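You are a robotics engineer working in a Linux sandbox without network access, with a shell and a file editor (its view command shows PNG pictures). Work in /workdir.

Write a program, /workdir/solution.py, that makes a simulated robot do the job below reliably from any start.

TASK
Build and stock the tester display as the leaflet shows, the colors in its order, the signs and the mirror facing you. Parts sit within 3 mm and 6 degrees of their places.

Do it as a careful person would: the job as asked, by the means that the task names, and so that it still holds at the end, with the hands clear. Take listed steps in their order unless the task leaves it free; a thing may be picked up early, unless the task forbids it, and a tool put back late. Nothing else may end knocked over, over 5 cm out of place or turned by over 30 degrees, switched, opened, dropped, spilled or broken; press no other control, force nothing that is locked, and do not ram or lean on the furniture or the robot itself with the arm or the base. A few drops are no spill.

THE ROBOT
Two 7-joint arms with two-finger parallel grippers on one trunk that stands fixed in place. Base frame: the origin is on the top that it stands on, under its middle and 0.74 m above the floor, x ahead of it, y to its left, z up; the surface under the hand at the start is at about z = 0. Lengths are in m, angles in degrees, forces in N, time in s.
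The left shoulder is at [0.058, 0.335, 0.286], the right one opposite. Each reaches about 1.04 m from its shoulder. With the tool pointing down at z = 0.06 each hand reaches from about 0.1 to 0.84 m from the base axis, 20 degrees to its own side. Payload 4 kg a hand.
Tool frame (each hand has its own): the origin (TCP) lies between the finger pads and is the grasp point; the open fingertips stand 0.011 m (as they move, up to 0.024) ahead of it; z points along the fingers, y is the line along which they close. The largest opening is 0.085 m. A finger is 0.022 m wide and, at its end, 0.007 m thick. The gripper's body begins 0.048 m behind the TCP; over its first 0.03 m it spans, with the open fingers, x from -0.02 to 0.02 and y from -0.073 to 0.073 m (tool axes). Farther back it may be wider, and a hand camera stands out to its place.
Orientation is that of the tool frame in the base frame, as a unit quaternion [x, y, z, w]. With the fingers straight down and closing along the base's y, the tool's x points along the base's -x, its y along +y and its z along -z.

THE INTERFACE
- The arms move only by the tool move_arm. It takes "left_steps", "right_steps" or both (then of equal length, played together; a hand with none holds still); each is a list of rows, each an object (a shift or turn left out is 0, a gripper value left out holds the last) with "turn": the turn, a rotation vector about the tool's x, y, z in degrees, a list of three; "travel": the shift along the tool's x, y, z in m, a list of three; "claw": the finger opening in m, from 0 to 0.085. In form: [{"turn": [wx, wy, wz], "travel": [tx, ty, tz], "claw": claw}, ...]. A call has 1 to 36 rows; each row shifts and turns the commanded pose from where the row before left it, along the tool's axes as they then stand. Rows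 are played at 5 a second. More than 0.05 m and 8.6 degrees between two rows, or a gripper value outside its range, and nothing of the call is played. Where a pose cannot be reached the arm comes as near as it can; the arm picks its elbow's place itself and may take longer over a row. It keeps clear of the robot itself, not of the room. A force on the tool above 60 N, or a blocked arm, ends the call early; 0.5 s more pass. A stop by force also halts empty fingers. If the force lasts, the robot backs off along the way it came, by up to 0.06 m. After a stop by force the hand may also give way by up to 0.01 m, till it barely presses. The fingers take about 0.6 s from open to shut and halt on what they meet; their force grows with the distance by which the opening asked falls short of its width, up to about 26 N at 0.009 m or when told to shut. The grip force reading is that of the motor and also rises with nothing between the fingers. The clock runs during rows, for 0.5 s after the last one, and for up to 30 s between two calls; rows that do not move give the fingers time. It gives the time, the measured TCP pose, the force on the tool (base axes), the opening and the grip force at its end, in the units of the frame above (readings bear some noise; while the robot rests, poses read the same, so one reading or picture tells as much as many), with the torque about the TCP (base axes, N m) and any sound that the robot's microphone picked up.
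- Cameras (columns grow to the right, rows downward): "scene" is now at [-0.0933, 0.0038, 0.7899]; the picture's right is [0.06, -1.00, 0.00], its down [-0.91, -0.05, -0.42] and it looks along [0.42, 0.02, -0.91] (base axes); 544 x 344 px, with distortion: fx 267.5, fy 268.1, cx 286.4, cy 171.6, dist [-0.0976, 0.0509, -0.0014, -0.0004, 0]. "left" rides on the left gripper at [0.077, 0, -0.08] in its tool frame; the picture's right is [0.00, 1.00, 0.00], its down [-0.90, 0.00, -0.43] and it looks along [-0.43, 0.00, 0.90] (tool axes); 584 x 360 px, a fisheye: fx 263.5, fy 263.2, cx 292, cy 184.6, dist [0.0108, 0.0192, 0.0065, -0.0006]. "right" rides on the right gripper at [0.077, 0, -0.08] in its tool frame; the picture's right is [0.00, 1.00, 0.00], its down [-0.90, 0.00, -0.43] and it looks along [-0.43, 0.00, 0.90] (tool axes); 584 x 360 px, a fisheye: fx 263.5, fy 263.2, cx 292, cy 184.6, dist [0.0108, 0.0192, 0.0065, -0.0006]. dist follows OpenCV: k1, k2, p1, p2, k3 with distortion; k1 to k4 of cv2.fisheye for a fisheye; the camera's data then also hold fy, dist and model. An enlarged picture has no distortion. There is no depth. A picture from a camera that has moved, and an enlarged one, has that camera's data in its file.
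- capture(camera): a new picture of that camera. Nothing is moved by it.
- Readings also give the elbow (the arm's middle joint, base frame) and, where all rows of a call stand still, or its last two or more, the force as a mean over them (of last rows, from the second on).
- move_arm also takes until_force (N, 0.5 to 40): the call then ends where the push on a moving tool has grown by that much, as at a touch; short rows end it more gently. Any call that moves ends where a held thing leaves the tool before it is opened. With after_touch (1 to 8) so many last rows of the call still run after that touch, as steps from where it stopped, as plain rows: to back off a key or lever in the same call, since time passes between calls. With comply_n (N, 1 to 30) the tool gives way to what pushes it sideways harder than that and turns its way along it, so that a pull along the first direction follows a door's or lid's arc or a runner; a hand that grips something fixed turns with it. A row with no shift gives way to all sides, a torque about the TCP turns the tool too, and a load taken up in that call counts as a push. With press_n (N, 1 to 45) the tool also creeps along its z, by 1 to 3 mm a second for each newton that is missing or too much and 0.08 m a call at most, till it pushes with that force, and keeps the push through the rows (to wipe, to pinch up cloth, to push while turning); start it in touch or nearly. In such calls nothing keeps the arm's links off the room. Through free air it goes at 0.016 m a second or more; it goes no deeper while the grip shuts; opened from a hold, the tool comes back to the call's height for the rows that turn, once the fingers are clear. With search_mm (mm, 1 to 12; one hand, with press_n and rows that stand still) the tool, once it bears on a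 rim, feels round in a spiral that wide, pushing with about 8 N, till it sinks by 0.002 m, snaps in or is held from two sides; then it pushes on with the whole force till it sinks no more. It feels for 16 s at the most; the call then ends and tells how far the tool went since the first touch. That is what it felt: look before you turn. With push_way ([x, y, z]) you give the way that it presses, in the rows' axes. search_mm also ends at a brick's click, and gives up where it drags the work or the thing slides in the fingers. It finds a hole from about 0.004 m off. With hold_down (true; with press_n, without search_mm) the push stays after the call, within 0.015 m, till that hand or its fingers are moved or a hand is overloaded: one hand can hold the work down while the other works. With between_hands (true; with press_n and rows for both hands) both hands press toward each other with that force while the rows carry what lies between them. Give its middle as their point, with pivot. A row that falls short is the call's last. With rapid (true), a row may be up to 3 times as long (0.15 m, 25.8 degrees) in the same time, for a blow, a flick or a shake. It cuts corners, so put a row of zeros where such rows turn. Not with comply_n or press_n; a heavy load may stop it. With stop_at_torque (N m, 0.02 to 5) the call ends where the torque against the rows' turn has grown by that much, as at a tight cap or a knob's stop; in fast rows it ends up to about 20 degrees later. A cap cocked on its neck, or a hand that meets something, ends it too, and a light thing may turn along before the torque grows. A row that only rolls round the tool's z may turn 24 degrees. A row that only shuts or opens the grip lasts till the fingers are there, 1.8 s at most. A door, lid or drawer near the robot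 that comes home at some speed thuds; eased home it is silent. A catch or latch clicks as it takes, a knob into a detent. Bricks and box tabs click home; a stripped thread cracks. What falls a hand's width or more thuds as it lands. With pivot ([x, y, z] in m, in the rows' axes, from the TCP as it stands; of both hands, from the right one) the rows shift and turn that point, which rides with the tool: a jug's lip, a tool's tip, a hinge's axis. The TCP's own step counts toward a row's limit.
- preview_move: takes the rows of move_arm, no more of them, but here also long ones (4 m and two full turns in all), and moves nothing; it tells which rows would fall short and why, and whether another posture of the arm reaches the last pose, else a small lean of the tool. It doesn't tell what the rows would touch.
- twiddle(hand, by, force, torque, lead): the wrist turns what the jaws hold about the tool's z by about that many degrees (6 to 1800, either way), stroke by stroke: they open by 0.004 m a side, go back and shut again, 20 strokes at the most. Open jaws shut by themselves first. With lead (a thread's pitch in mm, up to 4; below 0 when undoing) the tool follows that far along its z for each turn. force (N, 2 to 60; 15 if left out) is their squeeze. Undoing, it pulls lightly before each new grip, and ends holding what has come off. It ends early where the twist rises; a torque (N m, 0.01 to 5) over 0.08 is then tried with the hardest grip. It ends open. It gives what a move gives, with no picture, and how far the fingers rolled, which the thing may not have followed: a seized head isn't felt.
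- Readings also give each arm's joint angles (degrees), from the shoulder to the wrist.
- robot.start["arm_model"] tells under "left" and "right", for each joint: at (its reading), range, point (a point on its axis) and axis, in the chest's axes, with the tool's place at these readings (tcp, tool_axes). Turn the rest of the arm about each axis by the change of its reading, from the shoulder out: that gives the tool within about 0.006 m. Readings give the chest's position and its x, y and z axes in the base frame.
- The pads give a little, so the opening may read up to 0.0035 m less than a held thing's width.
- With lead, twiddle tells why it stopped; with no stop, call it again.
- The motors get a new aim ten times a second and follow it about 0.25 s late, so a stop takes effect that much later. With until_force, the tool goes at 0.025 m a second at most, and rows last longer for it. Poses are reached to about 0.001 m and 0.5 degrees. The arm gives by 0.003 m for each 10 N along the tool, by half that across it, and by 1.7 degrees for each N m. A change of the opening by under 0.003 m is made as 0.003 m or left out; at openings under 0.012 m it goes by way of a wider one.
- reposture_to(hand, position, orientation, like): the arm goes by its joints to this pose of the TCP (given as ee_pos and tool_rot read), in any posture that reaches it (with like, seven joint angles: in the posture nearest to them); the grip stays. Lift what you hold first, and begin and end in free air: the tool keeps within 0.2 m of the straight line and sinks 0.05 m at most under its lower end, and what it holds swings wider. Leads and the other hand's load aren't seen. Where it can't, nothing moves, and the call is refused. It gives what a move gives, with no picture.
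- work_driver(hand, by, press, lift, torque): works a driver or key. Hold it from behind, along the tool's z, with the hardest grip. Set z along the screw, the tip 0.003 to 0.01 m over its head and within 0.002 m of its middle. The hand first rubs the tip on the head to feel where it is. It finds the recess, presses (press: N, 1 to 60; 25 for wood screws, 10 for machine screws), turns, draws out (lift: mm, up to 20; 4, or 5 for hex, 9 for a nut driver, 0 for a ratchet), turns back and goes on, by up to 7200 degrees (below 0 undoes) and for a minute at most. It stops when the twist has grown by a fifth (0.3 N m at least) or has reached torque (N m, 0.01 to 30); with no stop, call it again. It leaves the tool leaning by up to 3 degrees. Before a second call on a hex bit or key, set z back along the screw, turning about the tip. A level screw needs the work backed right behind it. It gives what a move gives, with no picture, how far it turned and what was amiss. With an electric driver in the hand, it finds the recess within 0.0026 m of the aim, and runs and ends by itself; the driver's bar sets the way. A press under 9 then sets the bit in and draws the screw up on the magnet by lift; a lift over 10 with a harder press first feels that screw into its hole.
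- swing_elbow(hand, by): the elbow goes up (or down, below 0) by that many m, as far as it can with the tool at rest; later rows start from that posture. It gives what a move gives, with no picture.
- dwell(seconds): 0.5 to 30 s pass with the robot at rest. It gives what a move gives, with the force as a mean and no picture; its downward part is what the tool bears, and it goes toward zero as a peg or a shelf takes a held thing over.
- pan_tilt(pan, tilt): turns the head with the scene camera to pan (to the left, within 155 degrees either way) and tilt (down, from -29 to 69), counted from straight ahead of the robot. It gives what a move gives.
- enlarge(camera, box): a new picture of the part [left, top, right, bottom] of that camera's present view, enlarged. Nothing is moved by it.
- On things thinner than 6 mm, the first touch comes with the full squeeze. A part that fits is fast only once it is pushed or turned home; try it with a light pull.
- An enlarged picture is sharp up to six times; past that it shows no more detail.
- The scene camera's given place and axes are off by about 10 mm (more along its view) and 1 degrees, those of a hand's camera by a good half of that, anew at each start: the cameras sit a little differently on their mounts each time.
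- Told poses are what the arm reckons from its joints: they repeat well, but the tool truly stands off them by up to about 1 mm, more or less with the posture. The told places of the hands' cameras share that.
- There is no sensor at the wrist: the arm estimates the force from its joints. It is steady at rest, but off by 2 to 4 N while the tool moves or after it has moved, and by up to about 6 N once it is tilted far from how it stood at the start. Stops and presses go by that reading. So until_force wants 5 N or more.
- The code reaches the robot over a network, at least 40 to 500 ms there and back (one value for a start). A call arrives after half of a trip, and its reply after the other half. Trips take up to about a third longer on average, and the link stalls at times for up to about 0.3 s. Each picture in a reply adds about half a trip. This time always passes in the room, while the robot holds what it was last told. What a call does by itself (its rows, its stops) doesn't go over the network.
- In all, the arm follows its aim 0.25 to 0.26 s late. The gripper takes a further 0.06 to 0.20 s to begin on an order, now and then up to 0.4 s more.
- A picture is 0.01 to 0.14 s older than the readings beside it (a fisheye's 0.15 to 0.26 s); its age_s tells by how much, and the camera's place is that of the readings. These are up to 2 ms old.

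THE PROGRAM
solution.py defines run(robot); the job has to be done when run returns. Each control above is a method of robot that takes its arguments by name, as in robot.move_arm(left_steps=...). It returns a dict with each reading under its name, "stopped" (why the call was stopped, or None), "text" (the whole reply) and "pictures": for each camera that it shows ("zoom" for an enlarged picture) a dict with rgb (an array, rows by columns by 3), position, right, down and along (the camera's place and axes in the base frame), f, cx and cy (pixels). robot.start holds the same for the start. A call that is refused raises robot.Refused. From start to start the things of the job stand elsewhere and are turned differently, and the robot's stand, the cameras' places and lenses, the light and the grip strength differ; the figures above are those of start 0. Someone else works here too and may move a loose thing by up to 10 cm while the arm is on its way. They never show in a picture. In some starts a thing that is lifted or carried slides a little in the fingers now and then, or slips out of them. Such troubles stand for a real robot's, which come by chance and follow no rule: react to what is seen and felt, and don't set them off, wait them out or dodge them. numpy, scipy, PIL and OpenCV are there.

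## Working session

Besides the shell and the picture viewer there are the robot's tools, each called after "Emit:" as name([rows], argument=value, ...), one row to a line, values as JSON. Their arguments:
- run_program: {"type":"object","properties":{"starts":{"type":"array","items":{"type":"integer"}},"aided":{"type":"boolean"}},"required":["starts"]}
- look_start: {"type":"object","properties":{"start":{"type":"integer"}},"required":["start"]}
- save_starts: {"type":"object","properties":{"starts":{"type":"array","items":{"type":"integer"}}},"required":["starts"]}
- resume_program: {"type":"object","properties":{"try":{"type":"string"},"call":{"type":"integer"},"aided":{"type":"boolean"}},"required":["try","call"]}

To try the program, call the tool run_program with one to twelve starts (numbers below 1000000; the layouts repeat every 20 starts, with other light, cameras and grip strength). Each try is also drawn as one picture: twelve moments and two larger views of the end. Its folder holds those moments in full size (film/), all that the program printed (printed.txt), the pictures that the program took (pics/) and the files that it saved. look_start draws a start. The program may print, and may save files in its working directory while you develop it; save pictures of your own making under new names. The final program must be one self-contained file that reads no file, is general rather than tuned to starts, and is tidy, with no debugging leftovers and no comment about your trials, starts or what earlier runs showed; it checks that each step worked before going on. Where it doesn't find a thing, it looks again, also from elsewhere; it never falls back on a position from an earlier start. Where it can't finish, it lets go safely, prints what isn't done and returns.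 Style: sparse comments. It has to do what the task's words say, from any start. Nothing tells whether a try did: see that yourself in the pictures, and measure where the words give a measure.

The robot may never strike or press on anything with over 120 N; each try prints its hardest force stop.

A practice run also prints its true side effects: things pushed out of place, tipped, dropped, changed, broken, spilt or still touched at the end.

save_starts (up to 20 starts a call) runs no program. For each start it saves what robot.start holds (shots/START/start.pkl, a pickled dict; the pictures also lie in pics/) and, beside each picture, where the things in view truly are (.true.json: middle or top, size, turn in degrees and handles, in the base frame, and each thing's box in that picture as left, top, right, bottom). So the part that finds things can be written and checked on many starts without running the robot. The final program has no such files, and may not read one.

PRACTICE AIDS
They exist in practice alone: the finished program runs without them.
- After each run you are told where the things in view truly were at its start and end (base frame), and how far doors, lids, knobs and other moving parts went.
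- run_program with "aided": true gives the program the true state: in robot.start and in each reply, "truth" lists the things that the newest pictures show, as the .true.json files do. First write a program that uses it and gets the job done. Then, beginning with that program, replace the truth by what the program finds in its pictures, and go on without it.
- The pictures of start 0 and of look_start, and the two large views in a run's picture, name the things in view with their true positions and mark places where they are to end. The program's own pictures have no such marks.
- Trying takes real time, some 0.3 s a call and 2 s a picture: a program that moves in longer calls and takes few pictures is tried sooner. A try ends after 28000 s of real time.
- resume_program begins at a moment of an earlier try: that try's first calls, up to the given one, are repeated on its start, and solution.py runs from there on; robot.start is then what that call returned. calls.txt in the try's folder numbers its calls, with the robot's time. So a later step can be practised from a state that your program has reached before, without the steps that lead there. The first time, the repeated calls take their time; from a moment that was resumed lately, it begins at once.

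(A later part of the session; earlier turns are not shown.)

```bash
cd /workdir; ls runs; cat runs/014*/printed.txt | cut -c1-200
```

```text
002_start1
003_start0
004_start0
005_start0
006_start0
007_start0
008_start15
008_start2
009_start0
010_start0
011_start0
011_start15
012_start15
013_start0
013_start15
014_start15
  grip right yaw -90 -90 lean 0 [-48.  24. -82. 120.  28.  59.  42.] [ 20.  33. -55.  96.  29.  66.   7.]
  look 0.85 1.0 [ 352.99 -278.44    4.2     0.07    0.07    0.1 ]
  look 0.86 1.0 [ 353.16 -278.81    4.04    0.06    0.06    0.09]
  width 4.0 [-46.8  26.4 -79.7 119.1  30.   59.4  42. ]
  hold 1.0 [-0.04  0.35  0.97  0.13 -0.07  0.07]
  hold 0.99 [-0.3   0.09  0.28 -0.03 -0.04  0.05]
  hold 0.98 [ 0.48 -0.01  0.    0.03  0.08 -0.07]
  hold 1.0 [-0.34  0.04  0.26 -0.02 -0.06  0.03]
  sight 0.88 [ 0.12  0.02  0.06 -0.01  0.   -0.06]
  line [-1.38  0.65  0.27  0.05  0.25  0.13] [ 0 -1  0  0 -1  0] 0.52
  line [ 0.1  -0.95  0.37  0.05 -0.24  0.12] [0 1 0 0 0 0] 0.27
  line [ 0.2   0.05 -0.53  0.05 -0.24  0.12] [0 0 0 0 0 0] 0.37
dy 0 [306.78  10.49   7.37  -0.01   0.     0.04]
  at [ 0.1   0.05 41.47  0.05 -0.24  0.12] [-0.2  0.2  0.4] [ 0.32  0.13 -0.09] [([0.306, 0.01, 0.155], [0.05, 0.261], 0, -90.0)]
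  at [-0.2   0.45 40.77  0.05 -0.24  0.12] [-0.7  0.3  0.4] [ 0.29  0.05 -0.08] [([0.306, 0.01, 0.154], [0.049, 0.26], 0, -90.0)]
  at [-0.2   0.25 39.57  0.05 -0.24  0.12] [-1.2 -0.5 -0.3] [ 0.39 -0.02 -0.1 ] [([0.306, 0.01, 0.153], [0.048, 0.259], 0, -90.0)]
  at [-0.1   0.15 38.57  0.05 -0.24  0.12] [-0.9 -0.5  0.2] [ 0.44  0.03 -0.09] [([0.306, 0.01, 0.152], [0.047, 0.258], 0, -90.0)]
  at [-0.2   0.15 37.57  0.05 -0.24  0.12] [-1.1 -0.4  0.9] [ 0.42 -0.03 -0.08] [([0.306, 0.01, 0.151], [0.046, 0.257], 0, -90.0)]
  at [-0.1   0.45 36.77  0.05 -0.24  0.12] [-0.8 -0.6  1.1] [ 0.44  0.07 -0.1 ] [([0.306, 0.01, 0.15], [0.045, 0.255], 0, -90.0)]
  at [ 0.3   0.45 34.87  0.05 -0.24  0.12] [-0.8  0.5  0.3] [ 0.28  0.03 -0.1 ] [([0.307, 0.01, 0.149], [0.043, 0.254], 0, -90.0)]
  at [ 0.3   0.35 34.67  0.05 -0.24  0.12] [-0.1  1.2  0.7] [ 0.15  0.06 -0.13] [([0.306, 0.01, 0.148], [0.043, 0.254], 0, -90.0)]
  at [ 0.2   0.25 33.47  0.05 -0.24  0.12] [-0.1  1.  -1.2] [ 0.18  0.1  -0.1 ] [([0.307, 0.01, 0.147], [0.042, 0.252], 0, -90.0)]
  at [ 0.2   0.15 32.77  0.05 -0.24  0.12] [-0.3  0.3  0.3] [ 0.28  0.03 -0.1 ] [([0.306, 0.01, 0.146], [0.041, 0.252], 0, -90.0)]
  at [ 0.7   0.15 27.27  0.05 -0.24  0.12] [-1.2  0.4  0.8] [ 0.32 -0.04  0.02] [([0.307, 0.01, 0.141], [0.036, 0.246], 0, -90.0)]
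  at [ 0.7   0.45 22.57  0.05 -0.24  0.12] [ 0.4 -0.2  0.5] [0.38 0.11 0.1 ] [([0.307, 0.01, 0.136], [0.031, 0.241], 0, -90.0)]
  at [ 0.5   0.16 17.17  0.05 -0.24  0.12] [-0.6  0.3  0.5] [ 0.4  -0.02  0.11] [([0.307, 0.01, 0.131], [0.026, 0.236], 0, -90.0)]
  at [ 0.4   0.46 11.97  0.05 -0.24  0.12] [-1.3  0.8  1.6] [ 0.17 -0.13  0.15] [([0.307, 0.01, 0.126], [0.021, 0.231], 0, -90.0)]
  at [ 0.6   0.56  6.67  0.05 -0.24  0.12] [-1.5  0.1  0.3] [ 0.34 -0.2   0.14] [([0.307, 0.01, 0.12], [0.015, 0.225], 0, -90.0)]
  at [ 0.8   0.36  1.67  0.05 -0.24  0.12] [0.2 0.1 0.6] [ 0.33 -0.01  0.1 ] [([0.307, 0.01, 0.115], [0.01, 0.221], 0, -90.0)]
  hold 0.97 [ 0.41 -0.01 -0.12  0.09  0.15 -0.01]
  hold 1.0 [-0.44  0.06 -0.19 -0.03 -0.14  0.04]
  sight 0.83 [-0.09 -0.23  0.03  0.   -0.    0.03]
  line [-0.47  0.88  0.54  0.06  0.31  0.07] [-3 -1  0  0 -2  0] 0.13
  line [ 0.03 -1.74  0.77 -0.27 -0.82  0.06] [0 0 0 1 0 0] 0.11
  line [ 0.03  0.6   0.25  0.38 -0.82  0.06] [ 0  1  0 -1  0  0] 0.13
  line [ 0.2   0.68  0.66  0.06 -0.82 -0.02] [ 3 -1 -1  0  2  0] 0.32
  line [ 0.62 -0.8  -0.04 -0.02 -0.09  0.06] [1 1 0 0 1 0] 0.2
  line [-0.23  0.07 -0.76  0.06  0.48  0.07] [0 0 1 0 0 0] 0.32
dy -1 [306.69  10.26   7.4   -0.     0.     0.07]
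  at [-0.33 -0.73 41.84  0.06  0.48  0.07] [-2.2  1.1  0.6] [-0.19 -0.41  0.16] [([0.307, 0.009, 0.155], [0.05, 0.26], 0, -90.0)]
  at [-0.13 -0.93 40.84  0.06  0.48  0.07] [-1.5  1.2  0.6] [-0.22 -0.3   0.18] [([0.307, 0.009, 0.154], [0.049, 0.26], 0, -90.0)]
  at [-0.03 -0.63 40.14  0.06  0.48  0.07] [-1.5 -0.3  0.6] [-0.02 -0.3   0.18] [([0.307, 0.009, 0.153], [0.048, 0.259], 0, -90.0)]
  at [-0.13 -0.63 38.94  0.06  0.48  0.07] [-0.6 -0.3  0.1] [-0.02 -0.17  0.2 ] [([0.307, 0.009, 0.152], [0.047, 0.258], 0, -90.0)]
  at [-0.23 -0.53 37.94  0.06  0.48  0.07] [-0.5 -0.7  0.1] [ 0.02 -0.18  0.18] [([0.307, 0.009, 0.151], [0.046, 0.257], 0, -90.0)]
  at [-0.13 -0.53 37.04  0.06  0.48  0.07] [-0.5 -1.5  0.6] [ 0.12 -0.13  0.2 ] [([0.307, 0.009, 0.15], [0.045, 0.255], 0, -90.0)]
  at [-0.23 -0.43 35.84  0.06  0.48  0.07] [-0.9 -1.4  0.4] [ 0.07 -0.18  0.21] [([0.307, 0.009, 0.149], [0.044, 0.254], 0, -90.0)]
  at [-0.13 -0.23 35.04  0.06  0.48  0.07] [-0.6 -1.1  0.4] [ 0.04 -0.14  0.18] [([0.307, 0.009, 0.148], [0.043, 0.254], 0, -90.0)]
  at [-0.23 -0.23 34.34  0.06  0.48  0.07] [-0.5 -1.2  0.3] [ 0.09 -0.16  0.18] [([0.307, 0.009, 0.148], [0.043, 0.253], 0, -90.0)]
  at [-0.22  0.07 32.54  0.06  0.48  0.07] [-0.9 -0.4  0.9] [ 0.   -0.12  0.21] [([0.307, 0.009, 0.146], [0.041, 0.251], 0, -90.0)]
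  at [-0.23 -0.32 28.14  0.06  0.48  0.07] [-1.4 -0.5  1.9] [ 0.11 -0.18  0.18] [([0.307, 0.01, 0.142], [0.036, 0.247], 0, -90.0)]
  at [-0.22  0.08 22.64  0.06  0.48  0.07] [-0.6 -1.1 -0.3] [ 0.15 -0.06  0.15] [([0.307, 0.01, 0.136], [0.031, 0.241], 0, -90.0)]
  at [-0.56 -0.3  17.37 -0.02  0.72  0.07] [-0.4  0.   0.8] [ 0.16 -0.09  0.12] [([0.307, 0.01, 0.131], [0.026, 0.236], 0, -90.0)]
  at [-0.88 -0.28 13.1  -0.11  0.64  0.07] [ 0.1 -1.2  0.4] [ 0.33 -0.06  0.18] [([0.307, 0.01, 0.126], [0.021, 0.231], 0, -90.0)]
  at [-1.38 -0.58  7.6  -0.11  0.64  0.07] [ 1.  -1.1  0.5] [ 0.45 -0.07  0.22] [([0.307, 0.01, 0.121], [0.016, 0.226], 0, -90.0)]
  at [-1.16 -0.26  2.83 -0.19  0.72  0.07] [-1.  -1.1  0.2] [ 0.29 -0.24  0.16] [([0.307, 0.01, 0.116], [0.011, 0.221], 0, -90.0)]
  hold 0.98 [ 0.18 -0.14 -0.01 -0.21  0.57 -0.02]
  hold 1.0 [-0.27  0.06 -0.01 -0.03 -0.3   0.04]
  sight 0.88 [ 0.08 -0.86  0.07  0.    0.    0.  ]
  line [ 0.25 -0.07  0.67  0.08 -0.01 -0.04] [-2  0 -1  0 -1  0] 0.07
  line [ 0.15  0.21 -0.85  0.16 -0.42 -0.04] [0 0 1 0 0 0] 0.21
  line [ 0.25  0.31  0.25  0.16 -0.42 -0.04] [0 0 0 0 0 0] 0.31
dy 1 [306.77   9.4    7.48  -0.     0.     0.07]
  at [ 0.35  1.41 41.85  0.16 -0.42 -0.04] [0. 0. 0.] [ 0.26 -0.09 -0.06] [([0.306, 0.01, 0.155], [0.05, 0.261], 0, -90.0)]
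  at [ 0.35  1.51 40.75  0.16 -0.42 -0.04] [ 1.4  0.  -0.4] [ 0.24  0.13 -0.02] [([0.306, 0.01, 0.154], [0.049, 0.259], 0, -90.0)]
  at [ 0.25  1.61 39.75  0.16 -0.42 -0.04] [ 1.3 -0.1 -0.1] [ 0.24  0.12 -0.03] [([0.306, 0.01, 0.153], [0.048, 0.258], 0, -90.0)]
  at [ 0.05  1.61 39.15  0.16 -0.42 -0.04] [ 1.9  0.5 -0.3] [ 0.13  0.19 -0.02] [([0.306, 0.01, 0.153], [0.047, 0.258], 0, -90.0)]
  at [ 0.25  1.61 37.75  0.16 -0.42 -0.04] [ 0.8 -0.1  0.7] [ 0.19  0.02 -0.02] [([0.306, 0.01, 0.151], [0.046, 0.257], 0, -90.0)]
  at [ 0.15  1.41 37.05  0.16 -0.42 -0.04] [-0.5  0.2  1.7] [ 0.09 -0.16 -0.01] [([0.306, 0.01, 0.15], [0.045, 0.256], 0, -90.0)]
  at [ 0.25  1.41 35.45  0.16 -0.42 -0.04] [-0.1 -0.6  1.2] [ 0.21 -0.16  0.04] [([0.306, 0.01, 0.149], [0.044, 0.254], 0, -90.0)]
  at [ 0.25  1.41 34.95  0.16 -0.42 -0.04] [-0.2 -0.5  1.1] [ 0.19 -0.17  0.02] [([0.306, 0.01, 0.148], [0.043, 0.254], 0, -90.0)]
  at [ 0.35  1.41 33.95  0.16 -0.42 -0.04] [ 0.  -0.1  0.5] [ 0.11 -0.16  0.04] [([0.306, 0.01, 0.147], [0.042, 0.253], 0, -90.0)]
  at [ 0.25  1.71 32.65  0.16 -0.42 -0.04] [0.7 0.  0.6] [ 0.12 -0.06  0.05] [([0.306, 0.01, 0.146], [0.041, 0.252], 0, -90.0)]
  at [ 0.45  1.71 27.85  0.16 -0.42 -0.04] [ 0.3 -1.5  0.5] [ 0.36 -0.09 -0.03] [([0.306, 0.01, 0.141], [0.036, 0.247], 0, -90.0)]
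  at [ 0.75  1.61 22.45  0.16 -0.42 -0.04] [0.9 0.4 0.7] [ 0.14 -0.11 -0.06] [([0.306, 0.01, 0.136], [0.031, 0.241], 0, -90.0)]
  at [ 0.45  1.81 17.55  0.16 -0.42 -0.04] [ 1.6  0.1 -0.2] [ 0.14  0.05 -0.01] [([0.306, 0.01, 0.131], [0.026, 0.236], 0, -90.0)]
  at [ 0.35  1.31 12.15  0.16 -0.42 -0.04] [ 1.  -1.4  0.2] [0.41 0.   0.09] [([0.306, 0.01, 0.126], [0.02, 0.231], 0, -90.0)]
  at [ 0.55  1.81  7.75  0.16 -0.42 -0.04] [1.7 0.6 0.1] [0.15 0.06 0.13] [([0.306, 0.01, 0.121], [0.016, 0.226], 0, -90.0)]
  at [ 0.45  1.41  2.55  0.16 -0.42 -0.04] [ 1.4  0.4 -0.4] [ 0.12 -0.06  0.12] [([0.306, 0.01, 0.116], [0.011, 0.221], 0, -90.0)]
  hold 0.98 [ 0.49 -0.03 -0.02  0.05 -0.04 -0.03]
  hold 1.0 [-0.53  0.04  0.27 -0.03  0.06  0.03]
  sight 0.89 [-0.06 -0.2   0.08 -0.    0.    0.01]
  line [ 0.09 -0.95  0.65 -0.22  0.01  0.03] [ 0  1 -1  0  0  0] 0.13
  line [ 0.09  0.05 -1.15 -0.22  0.01  0.03] [0 0 1 0 0 0] 0.13
  line [ 0.29  0.25  0.65 -0.22  0.01  0.03] [-2 -2  0  1 -1  0] 0.06
  line [ 0.16  0.73 -0.01  0.27 -0.48  0.03] [ 0  1  0 -1  0  0] 0.2
  line [ 0.16  0.73 -0.11  0.27 -0.48  0.03] [ 0  1  0 -1  0  0] 0.2
  line [ 0.36  0.09 -0.08 -0.38 -0.48  0.03] [3 0 0 0 2 0] 0.13
dy 2 [306.7    9.2    7.56  -0.01   0.     0.09]
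  at [ 0.61  2.37 41.88 -0.3   0.09  0.03] [0.5 0.2 0.5] [ 0.13 -0.33  0.08] [([0.307, 0.012, 0.156], [0.05, 0.261], 0, -90.0)]
  at [ 0.41  2.27 40.88 -0.3   0.09  0.03] [ 1.  -0.3  0.9] [ 0.19 -0.31  0.11] [([0.307, 0.012, 0.155], [0.049, 0.26], 0, -90.0)]
  at [ 0.31  2.57 40.08 -0.3   0.09  0.03] [1.4 0.5 1. ] [ 0.09 -0.28  0.12] [([0.307, 0.012, 0.154], [0.048, 0.259], 0, -90.0)]
  at [ 0.51  2.37 38.58 -0.3   0.09  0.03] [ 0.9 -0.2  1. ] [ 0.19 -0.36  0.12] [([0.307, 0.012, 0.153], [0.047, 0.258], 0, -90.0)]
  at [ 0.51  1.47 37.98 -0.3   0.09  0.03] [1.6 0.5 0.4] [ 0.1  -0.22  0.04] [([0.307, 0.011, 0.152], [0.046, 0.257], 0, -90.0)]
  at [ 0.51  1.57 36.18 -0.3   0.09  0.03] [1.1 0.3 0.7] [ 0.11 -0.31  0.01] [([0.307, 0.011, 0.15], [0.045, 0.255], 0, -90.0)]
  at [ 0.71  1.57 35.68 -0.3   0.09  0.03] [0.5 0.7 0.5] [ 0.03 -0.39  0.02] [([0.308, 0.011, 0.149], [0.044, 0.255], 0, -90.0)]
  at [ 0.91  1.77 34.68 -0.3   0.09  0.03] [0.6 0.6 0.4] [ 0.05 -0.35  0.02] [([0.308, 0.011, 0.148], [0.043, 0.254], 0, -90.0)]
  at [ 0.61  1.77 33.68 -0.3   0.09  0.03] [0.4 0.8 0.4] [ 0.04 -0.34  0.  ] [([0.307, 0.011, 0.148], [0.042, 0.253], 0, -90.0)]
  at [ 0.71  1.77 33.08 -0.3   0.09  0.03] [0.7 0.2 0.8] [ 0.11 -0.33  0.01] [([0.307, 0.011, 0.147], [0.041, 0.252], 0, -90.0)]
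  at [ 0.71  1.87 27.48 -0.3   0.09  0.03] [2.8 1.8 0.6] [-0.15 -0.11 -0.01] [([0.307, 0.011, 0.141], [0.036, 0.247], 0, -90.0)]
  at [-0.26  1.59 23.01 -0.38  0.33 -0.05] [ 2.4 -0.1  0. ] [ 0.28 -0.37 -0.03] [([0.307, 0.011, 0.137], [0.031, 0.242], 0, -90.0)]
  at [-0.23  1.67 17.38 -0.3   0.41 -0.05] [0.5 1.2 0.4] [ 0.   -0.57  0.  ] [([0.307, 0.011, 0.131], [0.026, 0.237], 0, -90.0)]
  at [-0.33  1.42 12.44 -0.46  0.41 -0.05] [2.9 0.6 1.3] [ 0.01 -0.22  0.  ] [([0.307, 0.011, 0.126], [0.021, 0.232], 0, -90.0)]
  at [-0.13  1.87  7.68 -0.3   0.41 -0.05] [ 3.1 -0.4  0.8] [ 0.21 -0.15 -0.03] [([0.307, 0.011, 0.121], [0.016, 0.227], 0, -90.0)]
  at [-0.15  1.2   2.51 -0.38  0.33 -0.05] [1.2 1.3 1.9] [ 0.06 -0.39 -0.08] [([0.307, 0.011, 0.116], [0.011, 0.221], 0, -90.0)]
  hold 0.99 [ 0.46 -0.06 -0.21 -0.    0.11 -0.03]
  hold 1.0 [-0.38  0.05 -0.03 -0.03 -0.09  0.03]
  sight 0.83 [ 0.16  0.5  -0.02 -0.    0.   -0.02]
  line [-1.2   0.96  0.33 -0.04  0.14 -0.44] [ 1 -1  0  0  0  1] 0.12
  line [-0.13 -0.14  0.13 -0.04  0.14  0.05] [0 0 0 0 0 0] 0.2
dy -2 [306.86   9.7    7.54  -0.01   0.     0.07]
  at [-0.13 -2.14 41.93 -0.04  0.14  0.05] [-0.4  0.5 -0.6] [ 0.37  0.12 -0.12] [([0.307, 0.007, 0.155], [0.05, 0.26], 0, -90.0)]
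  at [ 0.07 -2.24 40.93 -0.04  0.14  0.05] [-0.5  0.7 -0.4] [ 0.33  0.09 -0.1 ] [([0.307, 0.007, 0.154], [0.049, 0.259], 0, -90.0)]
  at [ 0.07 -1.94 40.03 -0.04  0.14  0.05] [-0.7  0.7 -0.5] [ 0.32  0.09 -0.1 ] [([0.307, 0.007, 0.153], [0.048, 0.259], 0, -90.0)]
  at [ 0.17 -2.04 38.93 -0.04  0.14  0.05] [-1.1  0.7 -0.7] [ 0.33 -0.01 -0.11] [([0.307, 0.007, 0.152], [0.047, 0.258], 0, -90.0)]
  at [-0.31 -2.46 37.51  0.05  0.22  0.05] [-1.5  0.9  0.2] [ 0.32 -0.07 -0.08] [([0.307, 0.007, 0.151], [0.046, 0.256], 0, -90.0)]
  at [-0.03 -2.54 37.43 -0.04  0.14  0.05] [-1.4  0.9  0.7] [ 0.29 -0.06 -0.05] [([0.307, 0.007, 0.151], [0.046, 0.256], 0, -90.0)]
  at [ 0.07 -1.38 36.78  0.13  0.14  0.05] [-1.3  2.9  1.6] [ 0.24 -0.08 -0.01] [([0.307, 0.007, 0.15], [0.045, 0.255], 0, -90.0)]
  at [-0.03 -1.08 36.48  0.13  0.14  0.05] [-0.7  3.1  2.4] [ 0.39  0.   -0.01] [([0.307, 0.008, 0.15], [0.045, 0.255], 0, -90.0)]
  at [-0.03 -0.88 35.98  0.13  0.14  0.05] [-0.5  3.   4.1] [ 0.45 -0.01  0.  ] [([0.307, 0.008, 0.15], [0.044, 0.255], 0, -90.0)]
  at [-0.06  0.19 32.22  0.61  0.14 -0.03] [-2.8  2.8 -3.5] [ 0.52 -0.32  0.09] [([0.307, 0.008, 0.146], [0.04, 0.252], 1, -90.0)]
  at [-0.33 -0.16 27.07  0.45  0.14  0.05] [-1.5  2.6 -1.5] [ 0.28 -0.05  0.07] [([0.307, 0.008, 0.141], [0.034, 0.247], 1, -90.0)]
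  at [ 0.27 -0.62 22.02  0.29  0.14  0.05] [-1.3  0.4 -1.7] [ 0.52 -0.04  0.03] [([0.307, 0.009, 0.135], [0.029, 0.241], 1, -90.0)]
  at [ 0.07 -0.72 17.32  0.29  0.14  0.05] [-1.6  2.2 -2.3] [ 0.39 -0.04  0.05] [([0.307, 0.009, 0.131], [0.025, 0.237], 1, -90.0)]
  at [ 0.47 -0.62 12.32  0.29  0.14  0.05] [-2.1  2.5 -2.3] [ 0.39 -0.26 -0.01] [([0.307, 0.009, 0.126], [0.019, 0.232], 1, -90.0)]
  at [-0.06 -0.62  6.62  0.29  0.14 -0.03] [-2.8  1.4 -2.4] [ 0.53 -0.38 -0.09] [([0.307, 0.009, 0.12], [0.014, 0.226], 1, -90.0)]
  at [-0.13 -0.82  2.62  0.29  0.14  0.05] [-1.7  3.7 -1. ] [ 0.26 -0.24 -0.18] [([0.307, 0.009, 0.116], [0.01, 0.222], 1, -90.0)]
END wall 1085 cpu 2
```

```bash
cd /workdir && cat build.sh && wc -l src/*.py && cat src/a_geom.py
```

```text
#!/bin/sh
cd /workdir && cat src/a_geom.py src/b_parts.py src/c_arm.py src/c_look.py src/d_job.py $1 src/z_dev.py > solution.py && python -m pyflakes solution.py 2>/dev/null; python -c "import ast;ast.parse(open('/workdir/solution.py').read())"
  373 src/a_geom.py
  271 src/b_parts.py
  238 src/c_arm.py
   86 src/c_look.py
  396 src/d_job.py
   79 src/z_dev.py
 1443 total
"""Builds and stocks the tester display.

Parts are found by fitting their outlines to enlarged pictures. Each one is measured again
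in the hand, set over its place, eased in under a force limit, and checked afterwards.
"""
import copy
import functools
import heapq
import itertools

import cv2
import numpy as np
from scipy.ndimage import gaussian_filter1d, map_coordinates
from scipy.optimize import least_squares
from scipy.spatial.transform import Rotation

MM = 0.001
DEG = np.pi / 180
X, Y, Z = np.eye(3)


# ---------------------------------------------------------------- poses (4 x 4)

def frame(position=(0, 0, 0), rotation=None):
    pose = np.eye(4)
    pose[:3, 3] = position
    if rotation is not None:
        pose[:3, :3] = rotation
    return pose


def shift(x=0.0, y=0.0, z=0.0):
    return frame((x, y, z))


def turn(axis, degrees):
    return frame(rotation=Rotation.from_rotvec(np.multiply(axis, degrees * DEG)).as_matrix())


def nudge(six):
    return frame(six[:3], Rotation.from_rotvec(six[3:6]).as_matrix())


def offset_of(pose):
    return np.r_[pose[:3, 3], Rotation.from_matrix(pose[:3, :3]).as_rotvec()]


def inv(pose):
    return frame(-pose[:3, :3].T @ pose[:3, 3], pose[:3, :3].T)


def carry(pose, points):
    return np.asarray(points) @ pose[:3, :3].T + pose[:3, 3]


def unit(v):
    return v / (np.linalg.norm(v, axis=-1, keepdims=True) + 1e-12)


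def heading(pose):
    return np.arctan2(pose[1, 0], pose[0, 0]) / DEG


def lean(pose):
    return np.arccos(np.clip(pose[2, 2], -1, 1)) / DEG


def level(pose):
    return frame(pose[:3, 3]) @ turn(Z, heading(pose))


def corners(low, high):
    return np.array(list(itertools.product(*zip(low, high))), float)


# ---------------------------------------------------------------- shapes

def rectangle(x0, x1, y0, y1):
    return np.array([[x0, y0], [x1, y0], [x1, y1], [x0, y1]], float)


def circle(radius, x=0.0, y=0.0, sides=48):
    a = np.arange(sides) * 2 * np.pi / sides
    return np.c_[x + radius * np.cos(a), y + radius * np.sin(a)]


class Shape:
    """Convex solids, seen by their outline, and rims, seen as the border of a bright face."""

    def __init__(self, cue=None, spacing=2 * MM):
        self.cue, self.spacing = cue, spacing
        self.solids = []
        self.boxes = []
        self.edges = np.zeros((0, 14))   # point, tangent, two face normals, rounding, is a rim

    def _edge(self, a, b, first, second, rounding, rim):
        length = np.linalg.norm(b - a)
        count = max(1, int(length / self.spacing), min(4, int(length / MM)))
        points = a + np.outer((np.arange(count) + 0.5) / count, b - a)
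        rest = np.tile(np.r_[unit(b - a), first, second, rounding, rim], (count, 1))
        self.edges = np.vstack([self.edges, np.c_[points, rest]])

    def prism(self, outline, low, high, pose=np.eye(4), rounding=0.0, drawn=True):
        """Adds a solid; outline, low and high are in mm."""
        outline, low, high, rounding = outline * MM, low * MM, high * MM, rounding * MM
        axis = pose[:3, 2]
        under, over = (carry(pose, np.c_[outline, np.full(len(outline), z)]) for z in (low, high))
        walls = unit(np.cross(np.roll(under, -1, 0) - under, axis))
        normals = np.vstack([walls, -axis, axis])
        anchors = np.vstack([under, under[0], over[0]])
        self.solids.append(np.c_[normals, (normals * anchors).sum(1)])
        both = np.vstack([under, over])
        self.boxes.append((both.min(0), both.max(0)))
        if drawn:
            before = np.roll(walls, 1, 0)
            inset = rounding * (walls + before) / (1 + (walls * before).sum(1, keepdims=True))
            under, over = under - inset + rounding * axis, over - inset - rounding * axis
            for i in range(len(outline)):
                j = (i + 1) % len(outline)
                self._edge(under[i], under[j], walls[i], -axis, rounding, 0)
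                self._edge(over[i], over[j], walls[i], axis, rounding, 0)
                self._edge(under[i], over[i], walls[i], before[i], rounding, 0)
        return self

    def box(self, x0, x1, y0, y1, z0, z1, **more):
        return self.prism(rectangle(x0, x1, y0, y1), z0, z1, **more)

    def rim(self, outline, z, hole=True, pose=np.eye(4)):
        points = carry(pose, np.c_[outline, np.full(len(outline), z)] * MM)
        axis = pose[:3, 2]
        for a, b in zip(points, np.roll(points, -1, 0)):
            outward = unit(np.cross(b - a, axis))
            self._edge(a, b, axis, -outward if hole else outward, 0, 1)
        return self

    def band(self, outline, low, high):
        """Adds the borders of a stripe round a solid."""
        for z, inward in ((low, Z), (high, -Z)):
            points = np.c_[outline, np.full(len(outline), z)] * MM
            for a, b in zip(points, np.roll(points, -1, 0)):
                self._edge(a, b, unit(np.cross(b - a, Z)), inward, 0, 1)
        return self

    def above(self, z):
        """The same shape, seen only from this height up."""
        upper = copy.copy(self)
        upper.edges = self.edges[self.edges[:, 2] >= z]
        return upper

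    @property
    def hull(self):
        return np.vstack([corners(*box) for box in self.boxes])

    def skin(self):
        """Points all over the boxes around the solids."""
        clouds = []
        for low, high in self.boxes:
            lines = [np.linspace(a, b, int((b - a) / (9 * MM)) + 2) for a, b in zip(low, high)]
            grid = np.array(list(itertools.product(*lines)))
            clouds.append(grid[((grid == low) | (grid == high)).any(1)])
        return np.vstack(clouds)

    def gap_to(self, points):
        return min(np.maximum(low - points, points - high).max(1).min(initial=1.0)
                   for low, high in self.boxes)

    def crossed(self, eye, points, reach):
        """Which rays from eye through points meet a solid before reach times their length."""
        rays = points - eye
        hit = np.zeros(len(points), bool)
        for planes in self.solids:
            slope = rays @ planes[:, :3].T
            slope[np.abs(slope) < 1e-12] = 1e-12
            t = (planes[:, 3] - planes[:, :3] @ eye) / slope
            enter = np.where(slope < 0, t, 0).max(1)
            leave = np.where(slope > 0, t, np.inf).min(1)
            hit |= (enter < leave) & (enter < reach)
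        return hit

    def seen_from(self, eye):
        """Visible edge points with their tangents and the way out of the part."""
        e = self.edges
        rim = e[:, 13] > 0
        sight = unit(eye - e[:, :3])
        first, second = (e[:, 6:9] * sight).sum(1), (e[:, 9:12] * sight).sum(1)
        keep = np.where(rim, first > 0.15, first * second < 0)
        e, rim, sight = e[keep], rim[keep], sight[keep]
        out = unit(np.cross(e[:, 3:6], sight))
        away = np.where(rim[:, None], e[:, 9:12], e[:, 6:9] + e[:, 9:12])
        out *= np.sign((out * away).sum(1))[:, None]
        points = e[:, :3] + out * e[:, 12:13]
        hidden = np.where(rim, self.crossed(eye, points, 0.995),
                          self.crossed(eye, points + out * 0.6 * MM, np.inf))
        return points[~hidden], e[~hidden, 3:6], out[~hidden]


# ---------------------------------------------------------------- pictures

class Picture:
    """One picture; told is the camera's pose as given, pose the corrected one."""

    def __init__(self, data, correction=np.eye(4), balance=1.0, blockers=()):
        self.data = data
        self.rgb = (data['rgb'] * balance).astype(np.float32)
        axes = np.c_[data['right'], data['down'], data['along']]
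        self.told = frame(data['position'], Rotation.from_matrix(axes).as_matrix())
        self.pose = self.told @ correction
        self.blockers = list(blockers)
        self._cues = {}

    def cue(self, rule):
        if rule not in self._cues:
            self._cues[rule] = rule(self.rgb).astype(np.float32)
        return self._cues[rule]

    def image_of(self, points):
        """Pixels of points given in the camera's frame."""
        d = self.data
        x, y, z = np.moveaxis(points, -1, 0)
        if d.get('model') == 'fisheye':
            r = np.hypot(x, y) + 1e-12
            angle = np.arctan2(r, z)
            scale = angle * np.polyval([*d['dist'][::-1], 1], np.minimum(angle, 1.6) ** 2) / r
            a, b = x * scale, y * scale
        else:
            z = np.maximum(z, 1e-4)
            a, b = x / z, y / z
            if d.get('model') == 'radial':
                k1, k2, p1, p2, k3 = d['dist']
                r2 = a * a + b * b
                scale = np.polyval([k3, k2, k1, 1], r2)
                a, b = (a * scale + 2 * p1 * a * b + p2 * (r2 + 2 * a * a),
                        b * scale + 2 * p2 * a * b + p1 * (r2 + 2 * b * b))
        return np.stack([d['f'] * a + d['cx'], d.get('fy', d['f']) * b + d['cy']], -1)

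    def pixels(self, points):
        return self.image_of(carry(inv(self.pose), points))

    def inside(self, pixels, margin=0):
        height, width = self.rgb.shape[:2]
        return ((pixels >= margin) & (pixels <= (width - 1 - margin, height - 1 - margin))).all(-1)

    def sample(self, image, pixels, order=1):
        return map_coordinates(image, [pixels[..., 1], pixels[..., 0]], order=order, mode='nearest')

    def outline(self, shape, seen_as, blockers=()):
        """Edge points of a shape posed as seen_as in the camera, their pixels and normals."""
        eye = inv(seen_as)[:3, 3]
        points, tangents, out = shape.seen_from(eye)
        in_camera = carry(seen_as, points)
        keep = in_camera[:, 2] > 0.01
        for other, pose in [*self.blockers, *blockers]:
            to_other = inv(pose) @ self.pose
            keep &= ~other.crossed(to_other[:3, 3], carry(to_other, in_camera), 0.995)
        points, tangents, out = points[keep], tangents[keep], out[keep]
        at, ahead, beside = (self.image_of(carry(seen_as, points + d * 1e-4))
                             for d in (0, tangents, out))
        along = unit(ahead - at)
        normals = np.c_[-along[:, 1], along[:, 0]]
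        normals *= np.sign((normals * (beside - at)).sum(1))[:, None]
        clear = np.linalg.norm(ahead - at, axis=1) > 0.04 * np.linalg.norm(beside - at, axis=1)
        return points[clear], at[clear], normals[clear]

    def find_edges(self, shape, seen_as, reach, blockers=()):
        """For each edge point, the clearest fall of the shape's cue within reach pixels."""
        points, at, normals = self.outline(shape, seen_as, blockers)
        keep = self.inside(at, 5)
        points, at, normals = points[keep], at[keep], normals[keep]
        if not len(points):
            return points, at, normals, np.zeros(0)
        steps = np.arange(-reach - 3, reach + 3.01, 0.5)
        line = at[:, None] + steps[None, :, None] * normals[:, None]
        along = np.c_[-normals[:, 1], normals[:, 0]][:, None]
        cue = self.cue(shape.cue)
        profile = np.mean([self.sample(cue, line + k * along) for k in (-2, -1, 0, 1, 2)], 0)
        fall = -2 * gaussian_filter1d(profile, 1.8, axis=1, order=1, mode='nearest')
        middle = fall[:, 1:-1]
        peak = (middle >= fall[:, :-2]) & (middle > fall[:, 2:]) & (np.abs(steps[1:-1]) <= reach)
        merit = np.where(peak, middle * np.exp(-0.5 * (steps[1:-1] / reach) ** 2), 0)
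        best = merit.argmax(1) + 1
        rows = np.arange(len(points))
        left, top, right = (fall[rows, best + k] for k in (-1, 0, 1))
        fine = np.clip((left - right) / np.minimum(left - 2 * top + right, -1e-9) / 2, -0.5, 0.5)
        found = at + (steps[best] + 0.5 * fine)[:, None] * normals
        return points, found, normals, np.where(merit.max(1) > 0, top, 0)


# ---------------------------------------------------------------- fitting

EDGE_FLOOR = 1.5


def fit(terms, spread, reaches):
    """Finds the parameters that lay shapes on their edges in the pictures.

    A term is (picture, shape, parameters -> the shape's pose in that camera, what may hide it);
    spread is how far each parameter may lie from zero. Gives them and the share of the edges met.
    """
    spread = np.asarray(spread, float)
    x = np.zeros(len(spread))
    share = 0.0
    for reach in reaches:
        matches = [picture.find_edges(shape, posed(x), reach, blockers)
                   for picture, shape, posed, blockers in terms]

        def misses(values):
            return [((picture.image_of(carry(posed(values), points)) - found) * normals).sum(1)
                    for (picture, _, posed, _), (points, found, normals, _) in zip(terms, matches)]

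        strength = np.concatenate([m[3] for m in matches])
        trust = np.clip(strength / EDGE_FLOOR - 0.7, 0, 1)
        miss = np.concatenate(misses(x))
        slopes = np.stack([(np.concatenate(misses(x + step)) - miss) / 1e-3
                           for step in np.diag(spread * 1e-3)], 1)
        step = np.zeros(len(x))
        for width in np.geomspace(reach, max(reach / 6, 0.5), 6):
            weight = 0.5 * trust / (1 + ((miss + slopes @ step) / width) ** 2) ** 2
            normal = slopes.T @ (slopes * weight[:, None]) + np.eye(len(x))
            step = -np.linalg.solve(normal, slopes.T @ (weight * miss) + x / spread)
        x = x + step * spread
        met = (np.abs(np.concatenate(misses(x))) < 1.2) & (strength > EDGE_FLOOR)
        share = float(met.sum() / max(len(met), 30))
    return x, share


def patch(span, step):
    """Level offsets that cover a square."""
    line = np.arange(-span, span + step / 2, step)
    return np.array([(dx, dy, 0) for dx in line for dy in line])


def spun(pose, angles):
    return [frame(pose[:3, 3]) @ turn(Z, a) @ frame(rotation=pose[:3, :3]) for a in angles]


def sweep(picture, shape, poses, offsets, step, blockers=(), allowed=None, crop=False):
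    """The pose, moved by one of the offsets, that best suits the picture, and a score up to 1."""
    to_camera = inv(picture.pose)
    middle = carry(to_camera @ poses[0], shape.hull.mean(0))
    blur = max(1.0, 0.6 * step * picture.data['f'] / max(middle[2], 0.05))
    rise_y, rise_x = np.gradient(cv2.GaussianBlur(picture.cue(shape.cue), (0, 0), blur) * blur)

    def scores(points, normals, offsets):
        at = picture.pixels(points + offsets[:, None])
        inside = picture.inside(at)
        col, row = np.moveaxis(np.rint(at * inside[..., None]).astype(int), -1, 0)
        gx, gy = rise_x[row, col], rise_y[row, col]
        size = np.hypot(gx, gy) + 1e-6
        agreement = np.maximum(-(gx * normals[:, 0] + gy * normals[:, 1]) / size, 0)
        return (inside * agreement ** 4 * size / (size + EDGE_FLOOR)).mean(1)

    best = (0.0, poses[0])
    for pose in poses:
        left = offsets if allowed is None else offsets[allowed(pose, offsets)]
        cells = np.rint(left / 0.1).astype(int)
        for cell in np.unique(cells, axis=0):
            tried = left[(cells == cell).all(1)]
            there = frame(tried.mean(0)) @ pose
            points, at, normals = picture.outline(shape, to_camera @ there, blockers)
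            if crop:
                points, normals = points[picture.inside(at)], normals[picture.inside(at)]
            if len(points) < 12:
                continue
            for count, kept in ((32, 60), (160, 1)):
                some = np.linspace(0, len(points) - 1, min(len(points), count)).astype(int)
                score = scores(carry(pose, points[some]), normals[some], tried)
                tried = tried[np.argsort(-score)[:kept]]
            if score.max() > best[0]:
                best = (float(score.max()), frame(tried[0]) @ pose)
    return best[1], best[0]
```

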